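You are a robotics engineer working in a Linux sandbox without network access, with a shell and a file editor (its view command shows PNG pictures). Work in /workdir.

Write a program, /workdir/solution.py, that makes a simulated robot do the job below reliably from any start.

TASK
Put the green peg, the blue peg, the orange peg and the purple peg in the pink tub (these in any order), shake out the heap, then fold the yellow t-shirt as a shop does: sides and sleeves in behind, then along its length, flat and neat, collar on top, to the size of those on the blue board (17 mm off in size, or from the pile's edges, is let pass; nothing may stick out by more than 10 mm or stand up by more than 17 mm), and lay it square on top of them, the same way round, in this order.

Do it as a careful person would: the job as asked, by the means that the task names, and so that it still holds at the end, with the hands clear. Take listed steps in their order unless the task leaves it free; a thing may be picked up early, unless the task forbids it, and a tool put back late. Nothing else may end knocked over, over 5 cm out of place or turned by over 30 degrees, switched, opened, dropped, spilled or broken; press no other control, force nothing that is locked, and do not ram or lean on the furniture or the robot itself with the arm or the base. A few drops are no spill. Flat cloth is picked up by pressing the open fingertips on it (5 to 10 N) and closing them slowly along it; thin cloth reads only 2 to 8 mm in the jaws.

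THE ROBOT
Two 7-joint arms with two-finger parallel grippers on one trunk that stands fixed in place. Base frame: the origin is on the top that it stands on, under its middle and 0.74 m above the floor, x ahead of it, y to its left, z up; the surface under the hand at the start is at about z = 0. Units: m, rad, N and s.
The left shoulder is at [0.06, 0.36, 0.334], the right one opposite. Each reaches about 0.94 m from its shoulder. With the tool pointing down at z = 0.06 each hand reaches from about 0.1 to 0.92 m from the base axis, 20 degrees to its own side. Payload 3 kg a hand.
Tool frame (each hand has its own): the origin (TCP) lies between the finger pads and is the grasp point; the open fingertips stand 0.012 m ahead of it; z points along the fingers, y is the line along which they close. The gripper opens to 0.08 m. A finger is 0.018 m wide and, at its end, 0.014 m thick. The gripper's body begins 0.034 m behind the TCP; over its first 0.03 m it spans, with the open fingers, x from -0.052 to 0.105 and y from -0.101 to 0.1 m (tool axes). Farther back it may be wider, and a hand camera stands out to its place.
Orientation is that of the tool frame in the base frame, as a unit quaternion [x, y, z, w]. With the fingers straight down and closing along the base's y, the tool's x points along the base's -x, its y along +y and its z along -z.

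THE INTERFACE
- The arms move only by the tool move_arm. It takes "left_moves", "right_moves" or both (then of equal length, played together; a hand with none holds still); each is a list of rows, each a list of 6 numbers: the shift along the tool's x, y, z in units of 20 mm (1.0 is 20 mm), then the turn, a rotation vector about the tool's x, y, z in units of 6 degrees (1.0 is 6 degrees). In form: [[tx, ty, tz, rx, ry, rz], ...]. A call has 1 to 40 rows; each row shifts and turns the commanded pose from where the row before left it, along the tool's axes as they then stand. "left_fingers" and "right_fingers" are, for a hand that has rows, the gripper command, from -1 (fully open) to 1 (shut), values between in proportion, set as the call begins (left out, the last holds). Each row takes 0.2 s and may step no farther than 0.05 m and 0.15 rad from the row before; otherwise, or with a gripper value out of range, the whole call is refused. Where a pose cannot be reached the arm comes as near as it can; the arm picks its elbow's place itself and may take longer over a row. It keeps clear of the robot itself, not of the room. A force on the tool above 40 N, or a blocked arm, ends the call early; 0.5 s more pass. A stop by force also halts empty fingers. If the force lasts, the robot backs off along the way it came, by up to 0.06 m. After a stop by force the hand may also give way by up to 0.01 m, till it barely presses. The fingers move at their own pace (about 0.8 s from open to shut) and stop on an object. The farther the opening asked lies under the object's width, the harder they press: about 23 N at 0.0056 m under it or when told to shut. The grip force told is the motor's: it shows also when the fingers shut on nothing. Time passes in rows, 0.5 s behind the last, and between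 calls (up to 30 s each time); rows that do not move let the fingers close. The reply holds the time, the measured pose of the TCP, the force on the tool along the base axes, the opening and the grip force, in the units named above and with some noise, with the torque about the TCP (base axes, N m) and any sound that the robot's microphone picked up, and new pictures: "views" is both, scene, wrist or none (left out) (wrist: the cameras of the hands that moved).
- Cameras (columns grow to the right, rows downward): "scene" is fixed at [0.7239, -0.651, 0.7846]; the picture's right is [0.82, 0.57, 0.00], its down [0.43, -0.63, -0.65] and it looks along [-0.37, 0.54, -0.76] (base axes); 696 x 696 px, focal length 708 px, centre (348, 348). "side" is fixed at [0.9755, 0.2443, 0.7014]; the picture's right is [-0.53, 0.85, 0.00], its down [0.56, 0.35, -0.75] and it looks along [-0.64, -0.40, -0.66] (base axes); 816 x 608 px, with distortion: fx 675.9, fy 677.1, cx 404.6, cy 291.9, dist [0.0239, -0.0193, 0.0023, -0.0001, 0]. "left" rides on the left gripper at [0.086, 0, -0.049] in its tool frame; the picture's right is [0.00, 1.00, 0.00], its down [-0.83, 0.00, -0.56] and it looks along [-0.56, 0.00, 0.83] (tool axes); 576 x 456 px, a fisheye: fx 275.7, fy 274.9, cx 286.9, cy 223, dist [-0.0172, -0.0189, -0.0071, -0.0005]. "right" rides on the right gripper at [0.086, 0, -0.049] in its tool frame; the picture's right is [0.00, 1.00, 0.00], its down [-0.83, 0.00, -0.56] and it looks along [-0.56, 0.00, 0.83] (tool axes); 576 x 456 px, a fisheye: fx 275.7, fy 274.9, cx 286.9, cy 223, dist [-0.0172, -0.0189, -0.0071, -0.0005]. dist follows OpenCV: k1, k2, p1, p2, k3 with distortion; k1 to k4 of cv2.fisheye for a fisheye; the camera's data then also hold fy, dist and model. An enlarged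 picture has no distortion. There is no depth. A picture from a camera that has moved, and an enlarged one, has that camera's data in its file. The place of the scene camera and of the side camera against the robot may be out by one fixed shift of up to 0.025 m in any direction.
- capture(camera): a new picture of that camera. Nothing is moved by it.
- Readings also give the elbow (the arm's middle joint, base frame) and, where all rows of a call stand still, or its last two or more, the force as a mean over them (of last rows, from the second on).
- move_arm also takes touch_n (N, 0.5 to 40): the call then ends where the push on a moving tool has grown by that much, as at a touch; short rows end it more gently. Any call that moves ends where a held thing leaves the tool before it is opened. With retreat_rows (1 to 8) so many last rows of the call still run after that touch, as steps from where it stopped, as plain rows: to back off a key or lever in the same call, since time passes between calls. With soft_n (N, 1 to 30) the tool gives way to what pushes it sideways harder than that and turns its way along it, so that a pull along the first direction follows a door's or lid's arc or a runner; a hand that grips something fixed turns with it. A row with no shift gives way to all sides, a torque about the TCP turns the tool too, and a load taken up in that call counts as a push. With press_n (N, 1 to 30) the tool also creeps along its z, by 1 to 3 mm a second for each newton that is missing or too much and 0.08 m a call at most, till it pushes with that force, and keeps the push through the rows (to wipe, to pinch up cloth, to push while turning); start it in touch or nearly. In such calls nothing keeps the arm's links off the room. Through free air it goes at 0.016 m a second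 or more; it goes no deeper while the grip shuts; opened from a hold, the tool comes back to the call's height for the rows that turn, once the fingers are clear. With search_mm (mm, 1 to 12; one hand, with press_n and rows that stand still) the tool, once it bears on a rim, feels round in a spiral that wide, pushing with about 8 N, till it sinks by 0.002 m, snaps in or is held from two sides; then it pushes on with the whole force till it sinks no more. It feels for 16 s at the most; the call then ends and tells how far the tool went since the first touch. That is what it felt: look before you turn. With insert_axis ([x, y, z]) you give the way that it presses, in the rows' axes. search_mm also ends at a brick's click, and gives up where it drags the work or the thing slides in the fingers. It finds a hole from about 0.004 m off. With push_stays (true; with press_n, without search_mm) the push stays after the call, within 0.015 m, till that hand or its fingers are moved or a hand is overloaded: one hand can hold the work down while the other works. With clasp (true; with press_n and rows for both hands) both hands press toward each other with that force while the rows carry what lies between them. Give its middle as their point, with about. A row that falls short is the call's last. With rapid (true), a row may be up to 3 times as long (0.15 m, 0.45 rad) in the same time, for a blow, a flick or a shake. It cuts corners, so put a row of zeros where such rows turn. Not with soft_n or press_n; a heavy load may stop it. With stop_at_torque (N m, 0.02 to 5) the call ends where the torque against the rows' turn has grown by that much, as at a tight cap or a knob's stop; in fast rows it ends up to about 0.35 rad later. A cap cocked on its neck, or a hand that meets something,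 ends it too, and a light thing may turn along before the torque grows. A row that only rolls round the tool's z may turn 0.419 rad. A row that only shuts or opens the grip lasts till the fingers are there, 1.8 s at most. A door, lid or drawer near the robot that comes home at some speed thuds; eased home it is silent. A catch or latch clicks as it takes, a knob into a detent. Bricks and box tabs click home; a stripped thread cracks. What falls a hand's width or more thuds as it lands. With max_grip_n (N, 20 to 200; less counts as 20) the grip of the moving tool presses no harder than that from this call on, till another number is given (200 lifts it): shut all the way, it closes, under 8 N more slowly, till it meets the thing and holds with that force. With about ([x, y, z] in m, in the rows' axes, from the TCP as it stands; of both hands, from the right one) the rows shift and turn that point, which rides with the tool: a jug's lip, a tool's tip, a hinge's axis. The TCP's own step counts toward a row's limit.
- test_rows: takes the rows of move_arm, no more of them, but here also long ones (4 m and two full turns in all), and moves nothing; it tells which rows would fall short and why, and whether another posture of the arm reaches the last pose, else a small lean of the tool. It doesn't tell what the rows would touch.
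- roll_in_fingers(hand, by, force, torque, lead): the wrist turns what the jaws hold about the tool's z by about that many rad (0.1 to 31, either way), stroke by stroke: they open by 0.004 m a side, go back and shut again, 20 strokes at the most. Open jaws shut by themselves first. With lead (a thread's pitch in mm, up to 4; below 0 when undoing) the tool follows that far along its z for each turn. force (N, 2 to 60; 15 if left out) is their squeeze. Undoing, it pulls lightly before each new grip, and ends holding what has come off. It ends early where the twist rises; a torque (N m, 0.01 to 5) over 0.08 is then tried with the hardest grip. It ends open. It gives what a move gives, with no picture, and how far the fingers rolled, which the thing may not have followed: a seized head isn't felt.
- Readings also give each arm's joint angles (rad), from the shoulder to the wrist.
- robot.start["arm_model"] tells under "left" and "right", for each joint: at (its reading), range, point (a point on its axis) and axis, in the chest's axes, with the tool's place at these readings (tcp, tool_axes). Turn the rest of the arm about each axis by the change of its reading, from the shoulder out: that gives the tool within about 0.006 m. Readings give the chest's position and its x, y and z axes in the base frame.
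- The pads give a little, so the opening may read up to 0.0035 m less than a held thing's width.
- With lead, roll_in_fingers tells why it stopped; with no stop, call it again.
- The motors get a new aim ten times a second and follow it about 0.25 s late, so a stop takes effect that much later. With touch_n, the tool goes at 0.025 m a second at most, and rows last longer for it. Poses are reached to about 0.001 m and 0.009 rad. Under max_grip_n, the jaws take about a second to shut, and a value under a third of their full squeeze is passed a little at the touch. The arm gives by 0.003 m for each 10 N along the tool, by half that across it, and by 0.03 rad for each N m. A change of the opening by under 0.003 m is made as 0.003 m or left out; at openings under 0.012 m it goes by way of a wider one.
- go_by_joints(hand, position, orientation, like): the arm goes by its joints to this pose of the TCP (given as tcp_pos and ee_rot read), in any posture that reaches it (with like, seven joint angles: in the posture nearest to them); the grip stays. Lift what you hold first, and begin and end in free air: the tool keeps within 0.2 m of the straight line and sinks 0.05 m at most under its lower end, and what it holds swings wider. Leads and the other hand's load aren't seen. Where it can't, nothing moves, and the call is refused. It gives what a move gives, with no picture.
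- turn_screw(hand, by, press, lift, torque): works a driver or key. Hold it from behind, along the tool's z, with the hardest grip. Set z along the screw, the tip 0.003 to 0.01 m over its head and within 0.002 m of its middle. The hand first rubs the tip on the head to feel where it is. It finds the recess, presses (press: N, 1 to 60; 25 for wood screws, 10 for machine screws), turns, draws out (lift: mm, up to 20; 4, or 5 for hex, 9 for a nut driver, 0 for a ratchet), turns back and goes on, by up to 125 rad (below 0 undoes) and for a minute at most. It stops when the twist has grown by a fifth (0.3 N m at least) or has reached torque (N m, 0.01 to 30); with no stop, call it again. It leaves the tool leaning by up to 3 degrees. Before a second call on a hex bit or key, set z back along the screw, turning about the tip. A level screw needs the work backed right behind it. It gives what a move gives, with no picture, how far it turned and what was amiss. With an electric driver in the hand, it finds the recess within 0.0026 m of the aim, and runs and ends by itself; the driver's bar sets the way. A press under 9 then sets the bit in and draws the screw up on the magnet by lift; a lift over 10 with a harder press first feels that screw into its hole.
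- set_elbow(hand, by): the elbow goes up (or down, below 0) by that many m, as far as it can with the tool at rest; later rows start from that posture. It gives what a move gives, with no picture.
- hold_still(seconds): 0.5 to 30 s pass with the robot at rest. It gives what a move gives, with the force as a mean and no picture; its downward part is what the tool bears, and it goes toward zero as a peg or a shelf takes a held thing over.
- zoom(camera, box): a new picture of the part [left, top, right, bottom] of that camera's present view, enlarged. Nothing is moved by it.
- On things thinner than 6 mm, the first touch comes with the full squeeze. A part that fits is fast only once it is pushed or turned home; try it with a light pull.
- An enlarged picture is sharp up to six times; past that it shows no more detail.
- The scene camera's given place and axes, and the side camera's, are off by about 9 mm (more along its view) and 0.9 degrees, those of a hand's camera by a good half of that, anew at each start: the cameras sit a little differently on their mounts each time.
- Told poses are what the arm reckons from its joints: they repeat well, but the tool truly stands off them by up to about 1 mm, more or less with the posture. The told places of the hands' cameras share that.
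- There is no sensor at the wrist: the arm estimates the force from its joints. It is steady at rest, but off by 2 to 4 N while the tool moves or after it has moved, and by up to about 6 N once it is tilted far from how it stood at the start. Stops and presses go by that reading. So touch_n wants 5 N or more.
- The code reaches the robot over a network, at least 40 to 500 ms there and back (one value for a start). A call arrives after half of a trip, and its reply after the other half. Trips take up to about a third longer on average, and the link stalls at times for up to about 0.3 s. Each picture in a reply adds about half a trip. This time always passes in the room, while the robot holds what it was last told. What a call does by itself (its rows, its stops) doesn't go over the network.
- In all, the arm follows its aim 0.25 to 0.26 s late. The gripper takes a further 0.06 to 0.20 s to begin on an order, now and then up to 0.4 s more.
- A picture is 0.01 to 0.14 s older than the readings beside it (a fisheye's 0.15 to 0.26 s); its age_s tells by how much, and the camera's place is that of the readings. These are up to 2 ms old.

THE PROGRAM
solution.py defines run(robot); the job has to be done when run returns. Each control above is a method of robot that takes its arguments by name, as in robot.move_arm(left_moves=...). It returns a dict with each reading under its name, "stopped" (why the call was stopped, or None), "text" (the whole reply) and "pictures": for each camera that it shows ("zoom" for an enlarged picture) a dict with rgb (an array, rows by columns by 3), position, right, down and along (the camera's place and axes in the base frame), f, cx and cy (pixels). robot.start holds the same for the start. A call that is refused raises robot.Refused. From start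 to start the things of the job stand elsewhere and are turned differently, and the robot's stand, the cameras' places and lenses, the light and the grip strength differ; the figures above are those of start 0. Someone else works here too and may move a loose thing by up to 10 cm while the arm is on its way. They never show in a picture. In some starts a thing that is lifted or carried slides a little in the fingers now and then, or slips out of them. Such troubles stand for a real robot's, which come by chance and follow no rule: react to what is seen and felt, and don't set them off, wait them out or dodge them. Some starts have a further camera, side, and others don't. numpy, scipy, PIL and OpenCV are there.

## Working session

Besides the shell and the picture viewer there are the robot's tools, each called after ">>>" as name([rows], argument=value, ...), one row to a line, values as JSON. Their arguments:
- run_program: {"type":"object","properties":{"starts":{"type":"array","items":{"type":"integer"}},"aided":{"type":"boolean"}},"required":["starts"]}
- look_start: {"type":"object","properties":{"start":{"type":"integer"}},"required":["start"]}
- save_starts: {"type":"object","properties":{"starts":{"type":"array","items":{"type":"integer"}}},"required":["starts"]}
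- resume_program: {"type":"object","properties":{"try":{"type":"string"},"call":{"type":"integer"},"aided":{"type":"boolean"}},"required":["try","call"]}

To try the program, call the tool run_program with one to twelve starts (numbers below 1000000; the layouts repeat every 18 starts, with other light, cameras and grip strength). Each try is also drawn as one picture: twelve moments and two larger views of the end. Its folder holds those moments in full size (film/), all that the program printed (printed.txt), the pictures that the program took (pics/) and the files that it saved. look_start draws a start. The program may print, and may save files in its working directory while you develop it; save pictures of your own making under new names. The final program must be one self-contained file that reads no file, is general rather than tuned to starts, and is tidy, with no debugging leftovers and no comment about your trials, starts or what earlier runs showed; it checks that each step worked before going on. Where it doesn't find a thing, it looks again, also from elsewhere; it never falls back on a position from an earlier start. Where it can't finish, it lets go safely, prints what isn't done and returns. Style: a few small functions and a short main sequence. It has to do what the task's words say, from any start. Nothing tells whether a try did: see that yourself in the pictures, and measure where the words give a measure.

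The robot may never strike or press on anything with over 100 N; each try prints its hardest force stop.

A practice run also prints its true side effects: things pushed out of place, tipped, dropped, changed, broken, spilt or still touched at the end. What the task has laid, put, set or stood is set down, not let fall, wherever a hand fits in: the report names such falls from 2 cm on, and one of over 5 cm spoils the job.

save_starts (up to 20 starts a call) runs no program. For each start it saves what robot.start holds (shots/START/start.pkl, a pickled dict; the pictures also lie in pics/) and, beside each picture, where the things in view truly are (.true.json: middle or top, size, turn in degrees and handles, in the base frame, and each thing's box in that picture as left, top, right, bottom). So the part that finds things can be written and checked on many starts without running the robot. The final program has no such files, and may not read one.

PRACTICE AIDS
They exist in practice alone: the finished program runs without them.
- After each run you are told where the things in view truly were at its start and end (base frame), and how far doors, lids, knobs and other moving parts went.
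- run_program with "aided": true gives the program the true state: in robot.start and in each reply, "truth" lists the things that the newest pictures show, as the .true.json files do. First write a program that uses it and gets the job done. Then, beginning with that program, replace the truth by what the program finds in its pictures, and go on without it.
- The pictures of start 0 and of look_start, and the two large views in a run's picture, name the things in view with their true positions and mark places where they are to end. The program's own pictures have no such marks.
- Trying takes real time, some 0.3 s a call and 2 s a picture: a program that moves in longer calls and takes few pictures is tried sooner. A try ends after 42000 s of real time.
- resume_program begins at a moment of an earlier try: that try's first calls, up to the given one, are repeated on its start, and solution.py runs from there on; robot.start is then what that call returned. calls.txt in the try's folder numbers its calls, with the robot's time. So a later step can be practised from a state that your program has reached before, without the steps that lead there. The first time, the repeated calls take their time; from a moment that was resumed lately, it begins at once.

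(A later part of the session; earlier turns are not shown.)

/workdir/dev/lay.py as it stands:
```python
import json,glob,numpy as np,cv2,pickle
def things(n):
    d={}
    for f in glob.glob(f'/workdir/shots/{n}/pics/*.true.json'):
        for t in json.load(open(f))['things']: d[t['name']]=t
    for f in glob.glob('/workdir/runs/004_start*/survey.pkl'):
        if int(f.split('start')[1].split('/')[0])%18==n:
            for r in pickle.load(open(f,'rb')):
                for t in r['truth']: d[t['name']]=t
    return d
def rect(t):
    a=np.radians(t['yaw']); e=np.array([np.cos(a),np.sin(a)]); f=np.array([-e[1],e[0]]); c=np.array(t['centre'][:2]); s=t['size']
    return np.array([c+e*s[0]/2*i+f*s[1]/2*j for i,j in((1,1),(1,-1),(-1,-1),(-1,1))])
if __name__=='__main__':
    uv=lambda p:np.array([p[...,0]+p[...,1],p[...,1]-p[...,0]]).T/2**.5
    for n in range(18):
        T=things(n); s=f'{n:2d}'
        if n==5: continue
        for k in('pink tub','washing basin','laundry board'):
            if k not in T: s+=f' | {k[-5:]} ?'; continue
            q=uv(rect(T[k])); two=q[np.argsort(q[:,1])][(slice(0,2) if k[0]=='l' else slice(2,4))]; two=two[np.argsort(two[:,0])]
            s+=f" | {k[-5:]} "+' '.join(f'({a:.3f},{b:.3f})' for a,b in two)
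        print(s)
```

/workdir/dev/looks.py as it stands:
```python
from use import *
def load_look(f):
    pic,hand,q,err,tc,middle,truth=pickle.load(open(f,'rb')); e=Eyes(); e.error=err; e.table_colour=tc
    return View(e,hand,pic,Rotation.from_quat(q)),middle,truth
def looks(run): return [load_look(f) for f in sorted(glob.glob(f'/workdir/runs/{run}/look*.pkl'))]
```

```bash
cd /workdir; cat dev/geo2.py dev/t_d2.py dev/dry.py dev/ed.py; ls runs* | tail -40
```

```text
from use import *
def layout(n):
    m,y,s,room,height=pickle.load(open('/workdir/dev/geo.pkl','rb'))[n]; p=Pile.__new__(Pile); p.middle,p.yaw,p.size=m,y,np.array([0.229,0.189]); t=Table.__new__(Table); t.room,t.height=room,height; return p,t
LAYOUTS=sorted(pickle.load(open('/workdir/dev/geo.pkl','rb')))
from geo2 import *
from t_d import poly,sym
from looks import load_look
import re,time,use,geo2
for a in sys.argv[1:]:
    if '=' in a: K[a.split('=')[0]]=eval(a.split('=')[1])
REAL={0:'022_start234',2:'022_start236',4:'022_start238',9:'022_start243',13:'022_start247',11:'020_start209',3:'020_start219'}
def strip_of(n,tab):
    if n in REAL and n!=3:
        run=REAL[n]; txt=open(f'/workdir/runs/{run}/log.txt').read(); call=int(re.findall(r'\n(\d+) zoom',re.split('NEXT (?:stack|fold_length)',txt)[0])[-1])
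        v,m,t=load_look(f'/workdir/runs/{run}/look{call:03d}.pkl'); s=Outline(v,m,45); s.square_up(0.03,0.2); return s
    site=choose_site(tab); return poly(sym([(0,.086),(-.42,.09),(-.446,.055)]),site.hem,site.yaw)
def tau(q,y,q0,y0,side):
    f=lambda q,y:Rotation.from_euler('z',-y,degrees=True)*rotation(q); r=(f(q,y)*f(q0,y0).inv()).as_quat(canonical=True); return -side*np.degrees(2*np.arctan2(r[0],r[3]))
def rel(q,y,side):
    d=wrap(q[3]-y+90*side); c=1 if abs(d)<90 else -1; return (d if c>0 else wrap(d+180)),-c*q[4],-c*side*q[5],'o' if c>0 else 'i'
if __name__=='__main__':
  for n in [int(a) for a in sys.argv[1:] if a.isdigit()] or LAYOUTS:

    pile,tab=layout(n); strip=strip_of(n,tab); t=time.time(); P=stack_plans(tab,strip,pile); p=([p for p in P if p.lack<0.002] or [min(P,key=lambda p:p.lack)])[0]; L,R=p.ways['left'],p.ways['right']
    I=interpolate(p.ways); M=margins(tab,I); k=np.unravel_index(M.argmin(),M.shape)
    print('%2d'%n,'lack %.3f cost %4.0f t%3.0f'%(p.lack,p.cost,time.time()-t),['apart','Lreach','Lbody','Lhead','Rreach','Rbody','Rhead'][k[1]].ljust(6),'%d/%d'%(k[0],len(M)),
      'L'+rel(L[1],strip.yaw,1)[3],'p0 %d mid %d'%(rel(L[1],strip.yaw,1)[1],rel(L[4],strip.yaw,1)[1]),' '.join('%d(%d/%d/%d)'%(tau(q,pile.yaw,L[1],strip.yaw,1),*rel(q,pile.yaw,1)[:3]) for q in L[9:15]),
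      ' R'+rel(R[4],strip.yaw,-1)[3],'%d'%rel(R[4],strip.yaw,-1)[1],' '.join('%d/%d'%(tau(q,pile.yaw,R[4],strip.yaw,-1),rel(q,pile.yaw,-1)[2]) for q in R[[10,12,14]]),flush=True)
import use,time,traceback
from use import *
class Robot:
    class Refused(Exception): pass
    def __init__(s,start): s.start=s.r=dict(start); s.n=0; s.t=0
    def move_arm(s,**k):
        s.n+=1; r=s.r=dict(s.r); r['text']=''; r['stopped']='touch' if 'touch_n' in k else None; m=3 if k.get('rapid') else 1
        L=[len(k[h+'_moves']) for h in HANDS if h+'_moves' in k]; assert len(set(L))==1 and 1<=L[0]<=40,L
        for h in HANDS:
            p,R=np.array(r[h+'_tcp_pos']),Rotation.from_quat(r[h+'_ee_rot']); bad=None
            for i,row in enumerate(k.get(h+'_moves',[])[:(2 if 'touch_n' in k and len(L)==2 else 40)]):
                t,w=np.array(row[:3])*0.02,np.radians(np.array(row[3:])*6)
                assert norm(t)<=0.05*m and norm(w)<=0.15*m,('step',s.n,h,i,t,w)
                p=p+R.apply(t); R=R*Rotation.from_rotvec(w); q=unwound(h,np.r_[p,(R*DOWN.inv()).as_euler('ZYX',degrees=True)])[None]
                mm=[reach_margin(h,q)[0]+0.008,body_margin(q)[0]+0.005,s.work.table.headroom(q)[0]+0.002]
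                if min(mm)<0 and (bad is None or min(mm)<bad[0]): bad=(round(min(mm),3),['reach','body','head'][int(np.argmin(mm))],i,q[0].round(2).tolist())
            if bad: print('   !!',s.n,[f.name for f in traceback.extract_stack()][-5:-2],h,bad)
            r[h+'_tcp_pos']=p; r[h+'_ee_rot']=R.as_quat(); r[h+'_elbow']=[0,0,1]
            if h+'_fingers' in k: r[h+'_finger_gap']=max(0.004,0.04*(1-k[h+'_fingers'])); r[h+'_grip_force']=30*(k[h+'_fingers']==1)
        s.t+=0.2*L[0]+0.8; return r
    def test_rows(s,**k):
        assert all(len(v)<=40 and norm(np.array(v)[:,:3]).sum()*0.02<4 for v in k.values()); return {'text':''}
    def zoom(s,**k): return {'pictures':{'zoom':s.r['pictures']['left']}}
def poly(P,origin,yaw):
    P=np.array(P); g=grid_about([0,0],0.5,0); m=np.zeros(g.shape[:2],'u1')
    cv2.fillPoly(m,[((P-g[0,0])/CELL)[:,::-1].round().astype('i4')],1); return origin+g[m>0]@heading(np.array([yaw,yaw+90]))
sym=lambda H:H+[(a,-c) for a,c in H[::-1]]
half=[(0,.156),(-.26,.156),(-.27,.2),(-.33,.2),(-.39,.125),(-.446,.055)]; cut=[(0,.092),(-.42,.092),(-.446,.055)]
only=[int(a) for a in sys.argv[1:] if a.isdigit()]; verbose='v' in sys.argv
for a in sys.argv[1:]:
    if '=' in a: K[a.split('=')[0]]=eval(a.split('=')[1])
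plan=Work.approach; look=Work.look; cs=choose_site; PileReal=Pile
for n,S,T in surveys():
    if only and n%18 not in only: continue
    rb=Robot(S[-1]); w=rb.work=Work(rb); V=[w.eyes.view(r,h) for r in S for h in HANDS]; st=dict(k=-1,t=time.time())
    def best_view(middle): g=grid_about(middle,0.15,0,0.01); return min(V,key=lambda v:np.isnan(v.shows(g,0,'table')).mean()*5+norm(v.mount()[0][:2]-middle))
    def lk(s,middle,*a): look(s,middle,*a); return best_view(middle)
    def site(t): st['site']=cs(t); return st['site']
    def see(work,middle,yaw):
        work.look(middle); k=st['k']=st['k']+1; hem,ax,_=st['site']; st['t']=time.time()
        if k==0: st['heap']=Outline(best_view(middle),middle,yaw); return st['heap']
        s=Outline.__new__(Outline); s.front_up=True; W=st['ways']
        if k==1:
            far=st['heap'].tip(st['heap'].long_axis()+180); L=norm(middle-far)+0.015
            s.points=poly([(L,.02),(L,-.02),(0,-.1),(-L,-.03),(-L,.03),(0,.1)],middle,bearing(middle-far))
        elif k==2: s.points=poly(sym([(0,.154),(-.25,.156),(-.27,.2),(-.3,.2)]),hem-0.05*heading(ax)+0.03*heading(ax+90)*K.get('off',1),ax+11)
        elif k==3: s.points=poly(sym(half),hem,ax)
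        elif k==6: s.points=poly(sym([(0,.088),(-.205,.092),(-.229,.055)]),middle+0.115*heading(ax),ax)
        else:
            d=W['left'][-2][:2]-W['left'][1][:2]
            if k==4: st['side']=np.sign(d@heading(ax+90)); st['shift']=d-0.04*unit(d)
            s.points=poly((cut+[(a,-c) for a,c in half[::-1]] if k==4 else sym(cut))*np.array([1,st['side']]),hem+st['shift'],ax)
        s.middle=s.points.mean(0); s.turn_to(yaw); return s
    def pl(s,plans,opening):
        seen=[]
        def gen():
            for p in plans: seen.append(p); yield p
        W=st['ways']=plan(s,gen(),opening); p=[p for p in seen if p.ways is W][0]; name=sys._getframe(2).f_code.co_name
        if verbose or p.lack>0.002 or 'stack' in (name,sys._getframe(1).f_code.co_name): print('  ',name,'#%d lack %.3f cost %.0f t %.1f'%(len(seen),p.lack,p.cost,time.time()-st['t']),{h[0]:[tuple((q[3:].round().astype(int)).tolist()) for q in (W[h] if verbose else W[h][[1,4,7]] if 'stack' in (name,sys._getframe(1).f_code.co_name) else W[h][1:2])] for h in W})
        return W
    def pl2(s,plans,opening,pl=pl):
        W=pl(s,plans,opening); return W
    Work.look=lk; Work.approach=pl; use.see_shirt=see; use.choose_site=site; use.Pile=lambda views,before=None: before or PileReal(views)
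    w.arms.table=Table(V); tub=find_tub(V)
    print(n%18,[(lambda r:(r[0][0],r[1][1,3:].round().tolist(),r[1][4,4:].round().tolist()))(peg_way(w,sightings_of(V,c)[0][1:],tub,i)) for i,c in enumerate(PEGS)] if 'p' in sys.argv else '')
    if 'p' in sys.argv: continue
    K['rounds']=6; use.faults=lambda w:[]; print('  ->',fold_shirt(w,V))
    try: w.go({})
    except Trouble as e: print('   END',e)
    print('   calls',rb.n,'time %.0f'%rb.t)
import os; os.chdir('/workdir')
def sub(f,a,b,c=1):
    s=open(f).read(); assert a in s,(f,a); open(f,'w').write(s.replace(a,b,c))
def between(f,a,b,new):
    s=open(f).read(); i=s.index(a); j=s.index(b,i) if b else len(s); open(f,'w').write(s[:i]+new+s[j:])
P1,P2,P3,P4,P5,P6='src/p1_core.py','src/p2_eyes.py','src/p3_things.py','src/p4_work.py','src/p5_pegs.py','src/p6_cloth.py'
def rep(f,a,b):
    s=open(f).read(); assert s.count(a)==1,(a,s.count(a)); open(f,'w').write(s.replace(a,b))
def span(f,a,b,new):
    s=open(f).read(); i=s.index(a); j=s.index(b,i) if b else len(s); open(f,'w').write(s[:i]+new+s[j:])
018_start191
019_start181
019_start190
019_start193
019_start194
019_start196
019_start201
020_start198
020_start202
020_start207
020_start209
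020_start211
020_start219
021_start216
021_start218
021_start220
021_start225
021_start228
021_start229
022_start234
022_start236
022_start237
022_start238
022_start243
022_start247
023_start252
023_start254
023_start256
023_start261
023_start263
023_start265
024_start270
024_start272
024_start273
024_start274
024_start279
024_start283
025_start270
026_start270
027_start270
```

```bash
cd /workdir; cat dev/x3.py; echo ------; cat dev/x4.py | head -60; grep -n "MOVED\|push" runs/014_start162/log.txt | cut -c1-260 | head -30
```

```text
VARIANTS = {162: dict(n=7, turn=0), 164: dict(n=10, turn=0), 165: dict(n=14, turn=0),
            167: dict(n=10, turn=0), 173: dict(n=12, turn=-20), 171: dict(n=20, turn=0)}
class Flat:
    def headroom(s, poses): return np.ones(len(poses))
def MAIN(robot):
    work = Work(robot); arms = work.arms; arms.table = Flat(); DEV['shots'] = False
    work.survey(SURVEY[:1]); C0 = {0: (0.266, 0.258), 2: (0.23, 0.206), 3: (0.172, 0.154), 5: (0.545, 0.562), 11: (0.218, 0.205), 9: (0.263, 0.276)}[START % 18]
    def show(tag, c):
        work.look(c, 0.2, 0.42); T = {t['name']: t for t in arms.state['truth']}
        print(tag, [(T[k]['centre'][:2], T[k]['yaw']) for k in ('laundry board', 'folded red t-shirt', 'folded white t-shirt') if k in T])
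        return T.get('laundry board') or T['folded red t-shirt']
    b = show('start', np.array(C0)); c = np.array(b['centre'][:2]); yaw = b['yaw'] - 90
    hand = 'left' if c[1] > 0.45 else 'right'; v = heading(yaw + 90); u = heading(yaw)
    p = unwound(hand, pose_at(c - 0.11 * v, 0.021, yaw + 90)); move = np.r_[-0.07 * v, 0, K['turn'], 0, 0]
    work.go({hand: raised(p, 0.12)}, opening=0.08)
    arms.follow({hand: [raised(p, 0.04), raised(p, 0.025), raised(p, 0.022), raised(p, 0.022), raised(p, 0.022)]}); f0 = arms.state[hand + '_force'][2]; F = []
    for i in range(12):
        arms.play({hand: np.tile(arms.pose(hand) - [0, 0, 0.001, 0, 0, 0], (3, 1))}); f = arms.state[hand + '_force'][2] - f0; F.append((arms.state[hand + '_tcp_pos'][2], round(f, 1)))
        if f > K['n'] - 1.5: break
    print('pressed', F)
    q = arms.pose(hand); arms.follow({hand: [q + move]}, step=0.007); print('dragged', arms.state[hand + '_tcp_pos'], arms.state[hand + '_force'], 'want', (q + move)[:2].round(3), (q[:2] + move[:2] + 0.11 * heading(yaw + 90 + K['turn'])).round(3))
    arms.follow({hand: [raised(arms.pose(hand), 0.13)]})
    show('pulled', c + move[:2])
------
VARIANTS = {}
def MAIN(robot):
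    work = Work(robot); arms = work.arms; DEV['shots'] = False; rng = np.random.default_rng(START); out = []; raw = robot.r
    def rand_pose(h, xy, z, yaw, lean):
        R = Rotation.from_rotvec(lean * np.sqrt(rng.random()) * np.r_[heading(rng.uniform(0, 360)), 0], degrees=True) * Rotation.from_euler('Z', yaw, degrees=True)
        return unwound(h, pose_at(xy, z, *R.as_euler('ZYX', degrees=True)))
    def test(ways, n):
        lead = interpolate({h: [arms.pose(h), raised(w[0], 0.3), w[0]] for h, w in ways.items()}, 0.3, 0.8); k = len(lead['left'])
        paths = {h: np.vstack([lead[h], w[1:]])[:40] for h, w in ways.items()}
        try: text = raw.test_rows(**arms.rows(paths))['text']
        except raw.Refused as e: text = 'REFUSED ' + str(e)
        out.append((n, k, paths, text))
    home = {'left': pose_at((0.46, 0.26), 0.3, -45), 'right': pose_at((0.46, -0.26), 0.3, 45)}
    arms.travel({h: unwound(h, p) for h, p in home.items()})
    t0 = time.time(); mode = START % 6
    while time.time() - t0 < 500:
        if mode < 4:
            c = np.array([rng.uniform(0.38, 0.55), rng.uniform(-0.15, 0.15)]); d = rng.uniform(40, 150); z = rng.uniform(0.05, 0.3)
            yl, yr = (d + rng.choice([0, 180, 0, 180, 90, -90]) + rng.normal(0, 20) for _ in 'ab'); lean = rng.choice([15, 35, 55])
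            L = rand_pose('left', c + 0.08 * heading(d), z, yl, lean); R = rand_pose('right', c, z + rng.normal(0, 0.01), yr, lean)
            r = np.arange(0.36, -0.06, -0.006); P = {'left': np.tile(L, (len(r), 1)), 'right': R - np.c_[r[:, None] * heading(d), np.zeros((len(r), 4))]}
            a = arms_apart(P); i = np.argmax(a < 0.04); P = part(P, i, i + 22)
            if a.min() > 0.04 or min(reach_margin(h, P[h]).min() for h in HANDS) < 0.01 or body_margin(P['right']).min() < 0.02: continue
            test(P, ('apart', 0))
        elif mode == 4:
            d = rng.uniform(-80, 40); r = np.arange(0.24, 0.06, -0.006); z = rng.uniform(0.07, 0.3)
            R = Rotation.from_rotvec(rng.uniform(30, 75) * np.r_[heading(d + 90 + rng.normal(0, 25)), 0], degrees=True) * Rotation.from_euler('Z', d + rng.uniform(-100, 100), degrees=True)
            L = np.array([unwound('left', pose_at(SHOULDER['left'][:2] + q * heading(d), z, *R.as_euler('ZYX', degrees=True))) for q in r])
            if reach_margin('left', L[:20]).min() < 0: continue
            test({'left': L, 'right': np.tile(arms.pose('right') + [0, -0.2, 0, 0, 0, 0], (len(r), 1))}, ('base', 0))
        else:
            h = rng.choice(HANDS); d = rng.uniform(-75, 50) if h == 'right' else rng.uniform(-50, 60); r = np.arange(0.27, 0.05, -0.007); p = rand_pose(h, 0.27 * heading(d), rng.uniform(0.02, 0.4), rng.uniform(0, 360), 40)
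            Q = np.array([pose_at(q * heading(d), *p[2:]) for q in r]); o = HANDS[h == 'left']
            if reach_margin(h, Q[:24]).min() < 0.005: continue
            test({h: Q, o: np.tile(arms.pose(o) + [0, 0.2 * SIDES[o], 0, 0, 0, 0], (len(r), 1))}, ('mast', h))
    pickle.dump(out, open('oracle.pkl', 'wb')); print(len(out))
```

```bash
cd /workdir; ls runs/014_start162 runs/014_start167; cat runs/014_start167/printed.txt | cut -c1-250; ls runs/014_start167/*.py 2>/dev/null; cut -c1-230 runs/014_start167/log.txt | tail -32
```

```text
runs/014_start162:
calls.txt
film
film.png
log.txt
look003.pkl
pics
printed.txt
solution.py

runs/014_start167:
calls.txt
film
film.png
log.txt
look003.pkl
look011.pkl
look018.pkl
pics
printed.txt
solution.py
start [('laundry boar', [0.545, 0.562, 0.004], 72.0), ('folded red t', [0.545, 0.562, 0.018], 71.0), ('folded white', [0.543, 0.566, 0.039], 73.0)]
pressed [0.5363, 0.534, 0.0545] [-5.0, -4.3, 20.0]
dragged [0.5177, 0.4715, 0.0546] [2.2, 9.3, 18.5]
pulled [('laundry boar', [0.54, 0.546, 0.004], 72.0), ('folded red t', [0.527, 0.502, 0.018], 71.0), ('folded white', [0.525, 0.506, 0.039], 73.0)]
pushed [0.5076, 0.4449, 0.0165] [-0.6, -3.2, 0.1]
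back [('laundry boar', [0.553, 0.568, 0.004], 69.0), ('folded red t', [0.546, 0.54, 0.018], 67.0), ('folded white', [0.542, 0.533, 0.039], 68.0)]
calls 19 real 294
runs/014_start167/solution.py
      SHIRT {'centre': [0.194, -0.167, 0.032], 'corners': [[0.295, -0.217, 0.004], [0.145, -0.049, 0.009], [0.094, -0.124, 0.002], [0.266, -0.266, 0.003]], 'top_z': 0.111, 'own_corners': [[0.274, -0.163, 0.001], [0.201, -0.17, 0.0
4 capture show t=None real=55 
       ['taken']
      SHIRT {'centre': [0.194, -0.167, 0.032], 'corners': [[0.295, -0.217, 0.004], [0.145, -0.049, 0.009], [0.094, -0.124, 0.002], [0.266, -0.266, 0.003]], 'top_z': 0.111, 'own_corners': [[0.274, -0.163, 0.001], [0.201, -0.17, 0.0
5 move_arm go/travel/play t=12.3 real=74  | l13 [0.5352, 0.5332, 0.12] [72, 0, 0] F[0.0, 1.0, 1.1] g0.08 0.1 el[0.21, 0.39, 0.62] | r13 [0.3799, -0.5798, 0.32] [15, 0, 0] F[0.6, 0.7, 0.2] g0.08 0.1 el[-0.04, -0.39, 0.64]
6 move_arm follow/play t=13.7 real=81  | l3 [0.5363, 0.5342, 0.065] [72, 0, 0] F[-0.7, -0.3, 0.9] g0.08 0.0 el[0.25, 0.4, 0.59]
7 move_arm play t=16.1 real=108  | l8 [0.5363, 0.534, 0.0545] [72, 0, 0] F[-5.0, -4.3, 20.0] g0.08 0.1 el[0.26, 0.4, 0.59]
      SHIRT {'centre': [0.194, -0.167, 0.032], 'corners': [[0.295, -0.217, 0.004], [0.145, -0.049, 0.009], [0.094, -0.124, 0.002], [0.266, -0.266, 0.003]], 'top_z': 0.111, 'own_corners': [[0.274, -0.163, 0.001], [0.201, -0.17, 0.0
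8 move_arm follow/play t=19.2 real=147  | l10 [0.5177, 0.4715, 0.0546] [72, 0, 0] F[2.2, 9.3, 18.5] g0.08 0.1 el[0.25, 0.38, 0.6]
      SHIRT {'centre': [0.194, -0.167, 0.032], 'corners': [[0.295, -0.217, 0.004], [0.145, -0.049, 0.009], [0.094, -0.124, 0.002], [0.266, -0.266, 0.003]], 'top_z': 0.111, 'own_corners': [[0.274, -0.163, 0.001], [0.201, -0.17, 0.0
9 move_arm follow/play t=20.5 real=160  | l2 [0.514, 0.4675, 0.1213] [72, 0, 0] F[-0.6, -1.2, -1.1] g0.08 0.1 el[0.19, 0.37, 0.63]
10 move_arm look/go/travel/play t=24.0 real=182  | l13 [0.6118, 0.5214, 0.3415] [16, 22, 0] F[-0.7, -0.3, -1.3] g0.08 0.0 el[0.24, 0.39, 0.61] | r13 [0.3799, -0.5797, 0.32] [15, 0, 0] F[-0.1, 0.2, -0.1] g0.08 0.0 el[-0.04, -0.39, 
      SHIRT {'centre': [0.194, -0.167, 0.032], 'corners': [[0.295, -0.217, 0.004], [0.145, -0.049, 0.009], [0.094, -0.124, 0.002], [0.266, -0.266, 0.003]], 'top_z': 0.111, 'own_corners': [[0.274, -0.163, 0.001], [0.201, -0.17, 0.0
11 zoom show/look_saved/look t=None real=188 
       ['1.68 times; it has an f, cx and cy of its own']
      SHIRT {'centre': [0.194, -0.167, 0.032], 'corners': [[0.295, -0.217, 0.004], [0.145, -0.049, 0.009], [0.094, -0.124, 0.002], [0.266, -0.266, 0.003]], 'top_z': 0.111, 'own_corners': [[0.274, -0.163, 0.001], [0.201, -0.17, 0.0
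12 capture show t=None real=193 
       ['taken']
      SHIRT {'centre': [0.194, -0.167, 0.032], 'corners': [[0.295, -0.217, 0.004], [0.145, -0.049, 0.009], [0.094, -0.124, 0.002], [0.266, -0.266, 0.003]], 'top_z': 0.111, 'own_corners': [[0.274, -0.163, 0.001], [0.201, -0.17, 0.0
13 move_arm go/travel/play t=29.1 real=214  | l15 [0.4971, 0.4121, 0.12] [72, -20, 0] F[-1.2, -2.4, 0.0] g0.08 0.1 el[0.17, 0.37, 0.64] | r15 [0.3798, -0.5798, 0.3204] [15, 0, 0] F[-0.7, 1.3, -0.2] g0.08 0.1 el[-0.04, -0.39, 0.64]
14 move_arm follow/play t=30.5 real=225  | l3 [0.4971, 0.4137, 0.0168] [72, -20, 0] F[0.2, -1.2, 0.4] g0.08 0.0 el[0.27, 0.3, 0.58]
15 move_arm follow/play t=32.3 real=245  | l5 [0.5076, 0.4449, 0.0165] [72, -20, 0] F[-0.6, -3.2, 0.1] g0.08 0.1 el[0.28, 0.31, 0.57]
      SHIRT {'centre': [0.194, -0.167, 0.032], 'corners': [[0.295, -0.217, 0.004], [0.145, -0.049, 0.009], [0.094, -0.124, 0.002], [0.266, -0.266, 0.003]], 'top_z': 0.111, 'own_corners': [[0.274, -0.163, 0.001], [0.201, -0.17, 0.0
16 move_arm follow/play t=34.9 real=258  | l4 [0.5019, 0.4254, 0.13] [72, -20, 0] F[-1.0, -1.6, -1.2] g0.08 0.1 el[0.17, 0.34, 0.64]
17 move_arm look/go/travel/play t=39.4 real=284  | l15 [0.6284, 0.5981, 0.3424] [23, 22, 0] F[0.3, -0.1, -1.6] g0.08 0.1 el[0.3, 0.38, 0.56] | r15 [0.3801, -0.5798, 0.3205] [15, 0, 0] F[-0.9, 1.4, -0.8] g0.08 0.1 el[-0.04, -0.39, 
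      SHIRT {'centre': [0.194, -0.167, 0.032], 'corners': [[0.295, -0.217, 0.004], [0.145, -0.049, 0.009], [0.094, -0.124, 0.002], [0.266, -0.266, 0.003]], 'top_z': 0.111, 'own_corners': [[0.274, -0.163, 0.001], [0.201, -0.17, 0.0
18 zoom show/look_saved/look t=None real=289 
       ['1.71 times; it has an f, cx and cy of its own']
      SHIRT {'centre': [0.194, -0.167, 0.032], 'corners': [[0.295, -0.217, 0.004], [0.145, -0.049, 0.009], [0.094, -0.124, 0.002], [0.266, -0.266, 0.003]], 'top_z': 0.111, 'own_corners': [[0.274, -0.163, 0.001], [0.201, -0.17, 0.0
19 capture show t=None real=294 
       ['taken']
      SHIRT {'centre': [0.194, -0.167, 0.032], 'corners': [[0.295, -0.217, 0.004], [0.145, -0.049, 0.009], [0.094, -0.124, 0.002], [0.266, -0.266, 0.003]], 'top_z': 0.111, 'own_corners': [[0.274, -0.163, 0.001], [0.201, -0.17, 0.0
```

```bash
cd /workdir; tail -32 runs/014_start167/solution.py | cut -c1-260; for s in 162 164 165 168 171; do cat runs/014_start$s/printed.txt | cut -c1-220; done; cat dev/use.py dev/looks.py; cat dev/t_d.py | head -20
```

```text
        log(traceback.format_exc()); print('STOP', DEV['n'], repr(e), [f.name for f in traceback.extract_tb(e.__traceback__)][2:])
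    print('calls', DEV['n'], 'real %.0f' % (time.time() - T0))
MAIN = None; VARIANTS = {}
VARIANTS = {162: dict(where='margin', n=12, tilt=0), 164: dict(where='margin', n=25, tilt=0), 165: dict(where='top', n=8, tilt=0),
            167: dict(where='top', n=20, tilt=0), 168: dict(where='margin', n=20, tilt=-10), 171: dict(where='margin', n=6, tilt=0)}
class Flat:
    def headroom(s, poses): return np.ones(len(poses))
def MAIN(robot):
    work = Work(robot); arms = work.arms; arms.table = Flat(); DEV['shots'] = False
    work.survey(SURVEY[:1]); C0 = {0: (0.266, 0.258), 2: (0.23, 0.206), 3: (0.172, 0.154), 5: (0.545, 0.562), 6: (0.268, 0.242), 9: (0.263, 0.276)}[START % 18]
    def show(tag, c=None):
        if c is not None:
            work.look(c, 0.2, 0.42); T0 = arms.state['truth']; arms.state['truth'] = T0 + work.robot.capture(camera='scene').get('truth', [])
        T = {t['name']: t for t in arms.state['truth']}
        print(tag, [(k[:12], T[k]['centre'], T[k]['yaw']) for k in ('laundry board', 'folded red t-shirt', 'folded white t-shirt') if k in T])
        if 'laundry board' not in T: T['laundry board'] = T['folded red t-shirt'] if 'folded red t-shirt' in T else T['folded white t-shirt']
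        return T
    b = show('start', np.array(C0))['laundry board']; c = np.array(b['centre'][:2]); yaw = b['yaw'] - 90
    hand = 'left' if c[1] > 0.45 else 'right'; v = heading(yaw + 90); u = heading(yaw)
    at, z = (c - 0.11 * v + 0.02 * u, 0.022) if K['where'] == 'margin' else (c - 0.03 * v, 0.065)
    p = unwound(hand, pose_at(at, z, yaw + 90, K['tilt'])); move = np.r_[-0.07 * v, 0, 0, 0, 0]
    work.go({hand: raised(p, 0.12)}, opening=0.08)
    arms.follow({hand: [raised(p, z + 0.02), raised(p, z + 0.005), p]})
    arms.play({hand: np.tile(arms.pose(hand), (8, 1))}, press_n=K['n'], views='wrist'); print('pressed', arms.state[hand + '_tcp_pos'], arms.state[hand + '_force'])
    q = arms.pose(hand); arms.follow({hand: [q + move]}, step=0.007, press_n=K['n'], views='wrist'); print('dragged', arms.state[hand + '_tcp_pos'], arms.state[hand + '_force'])
    arms.follow({hand: [raised(arms.pose(hand), 0.13)]})
    b = show('pulled', c + move[:2])['laundry board']; c2 = np.array(b['centre'][:2]); yaw2 = b['yaw'] - 90
    v2 = heading(yaw2 + 90); p = unwound(hand, pose_at(c2 - 0.14 * v2, 0.0165, yaw2 + 90, -20)); e = pose_at(c - 0.123 * v, 0.0165, p[3] + yaw - yaw2, -20)
    work.go({hand: raised(p, 0.12)}, opening=0.08); arms.follow({hand: [raised(p, 0.03), p]})
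    arms.follow({hand: [e]}, step=0.007, views='wrist'); print('pushed', arms.state[hand + '_tcp_pos'], arms.state[hand + '_force'])
    arms.follow({hand: [e - np.r_[0.02 * v, 0, 0, 0, 0], raised(e - np.r_[0.02 * v, 0, 0, 0, 0], 0.13)]})
    show('back', c)
start [('laundry boar', [0.266, 0.258, 0.004], 133.0), ('folded red t', [0.264, 0.258, 0.018], 132.0), ('folded white', [0.262, 0.258, 0.039], 135.0)]
STOP 7 Trouble('a move was stopped: stopped in row 8 (right hand): the force on the tool passed its limit at 40 N (the readings are from after the stop); the commanded pose is now the measured one') ['play']
calls 7 real 126
start [('laundry boar', [0.234, 0.206, 0.004], 125.0), ('folded red t', [0.23, 0.209, 0.018], 123.0), ('folded white', [0.23, 0.206, 0.039], 126.0)]
STOP 7 Trouble('a move was stopped: stopped in row 2 (right hand): the force on the tool passed its limit at 40 N (the readings are from after the stop); the commanded pose is now the measured one') ['play']
calls 7 real 92
start [('laundry boar', [0.172, 0.154, 0.004], 118.0), ('folded red t', [0.172, 0.154, 0.018], 116.0), ('folded white', [0.168, 0.155, 0.039], 119.0)]
pressed [0.1863, 0.1284, 0.0572] [-0.8, -1.9, 5.1]
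dragged [0.219, 0.0678, 0.0562] [-2.9, 5.3, 6.9]
pulled [('laundry boar', [0.174, 0.15, 0.004], 118.0), ('folded red t', [0.198, 0.107, 0.018], 116.0), ('folded white', [0.195, 0.108, 0.039], 118.0)]
STOP 14 Trouble('a move was stopped: stopped in row 3 (right hand): the force on the tool passed its limit at 86 N (the readings are from after the stop); the commanded pose is now the measured one') ['follow', 'play']
calls 14 real 222
start [('laundry boar', [0.268, 0.242, 0.004], 136.0), ('folded red t', [0.267, 0.24, 0.018], 135.0), ('folded white', [0.264, 0.242, 0.039], 138.0)]
STOP 7 Trouble('a move was stopped: stopped in row 4 (right hand): the force on the tool passed its limit at 40 N (the readings are from after the stop); the commanded pose is now the measured one') ['play']
calls 7 real 102
start [('laundry boar', [0.263, 0.276, 0.004], 137.0), ('folded red t', [0.262, 0.273, 0.018], 136.0), ('folded white', [0.259, 0.276, 0.039], 139.0)]
pressed [0.358, 0.2162, 0.0201] [-2.7, -0.7, 3.7]
dragged [0.4064, 0.1701, 0.0122] [-5.9, 5.3, 4.6]
pulled [('laundry boar', [0.276, 0.265, 0.004], 137.0), ('folded red t', [0.276, 0.261, 0.018], 136.0), ('folded white', [0.272, 0.264, 0.039], 139.0)]
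pushed [0.3534, 0.1918, 0.0169] [-1.0, 1.5, -2.3]
back [('laundry boar', [0.265, 0.276, 0.004], 136.0), ('folded red t', [0.265, 0.274, 0.018], 135.0), ('folded white', [0.262, 0.275, 0.039], 137.0)]
calls 19 real 288
import sys,glob,pickle,numpy as np,cv2
sys.path.insert(0,'/workdir/dev')
exec(''.join(open(f).read() for f in sorted(glob.glob('/workdir/src/p[0-9]_*.py'))))
from lay import things,rect
def save(n,im): cv2.imwrite(n,np.ascontiguousarray(im[...,::-1]))
def surveys():
    for f in sorted(glob.glob('/workdir/runs/010_start*/survey.pkl')):
        n=int(f.split('start')[1].split('/')[0]); S=pickle.load(open(f,'rb')); T={}
        for r in S:
            for t in r['truth']: T[t['name']]=t
        yield n,S,T
def ortho(view,grid,z): return np.nan_to_num(view.sample(view.picture['rgb'].astype('f4'),grid,z)).astype('u1')
def label(im,t):
    im=np.ascontiguousarray(im); cv2.putText(im,str(t),(3,14),0,.45,(0,0,0),3); cv2.putText(im,str(t),(3,14),0,.45,(255,255,255),1); return im
def tile(ims,cols):
    H=max(i.shape[0] for i in ims); W=max(i.shape[1] for i in ims); ims=[np.pad(i,((0,H-i.shape[0]),(0,W-i.shape[1]),(0,0))) for i in ims]
    ims+= [ims[0]*0]*(-len(ims)%cols); return np.vstack([np.hstack(ims[i:i+cols]) for i in range(0,len(ims),cols)])
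from use import *
def load_look(f):
    pic,hand,q,err,tc,middle,truth=pickle.load(open(f,'rb')); e=Eyes(); e.error=err; e.table_colour=tc
    return View(e,hand,pic,Rotation.from_quat(q)),middle,truth
def looks(run): return [load_look(f) for f in sorted(glob.glob(f'/workdir/runs/{run}/look*.pkl'))]
from geo2 import *
import time
def poly(P,origin,yaw):
    P=np.array(P); g=grid_about([0,0],0.5,0); m=np.zeros(g.shape[:2],'u1')
    cv2.fillPoly(m,[((P-g[0,0])/CELL)[:,::-1].round().astype('i4')],1)
    s=Outline.__new__(Outline); s.front_up=True; s.points=origin+g[m>0]@heading(np.array([yaw,yaw+90])); s.middle=s.points.mean(0); s.turn_to(yaw); return s
sym=lambda H:H+[(a,-c) for a,c in H[::-1]]
def lay_ways(pile,inset,pl,rl,pr,rr):
    drop=0.2035; ways={}
    st=[(-drop-0.003,drop+0.04),*np.linspace((-drop,drop+0.003),(-0.045,0.055),4),(0,0.021),(0.04,0.021)]
    for hand,side,v,p,r in (('left',1,0.089-inset,pl,rl),('right',-1,-0.075,pr,rr)):
        W=[]
        for k,(a,z) in enumerate(st):
            f=np.interp(k,[0,2,5],[1,1,0.4]); q=pose_at(pile.middle+np.array([drop-0.1145+a,v])@heading(np.array([pile.yaw,pile.yaw+90])),pile.top+z,pile.yaw-90*side,-p*f,-side*r*f)
            q[:3]-=rotation(q).apply([0,0,0.012])+0.008*(rotation(q).apply([0,0,1])*[1,1,0]); W.append(q)
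        W=np.array(W); W[:,3]-=360*np.round(wrist_turn(hand,W).mean()/360); ways[hand]=W
    return ways
if __name__=='__main__':
  for n in LAYOUTS:
    if n==5: continue
```

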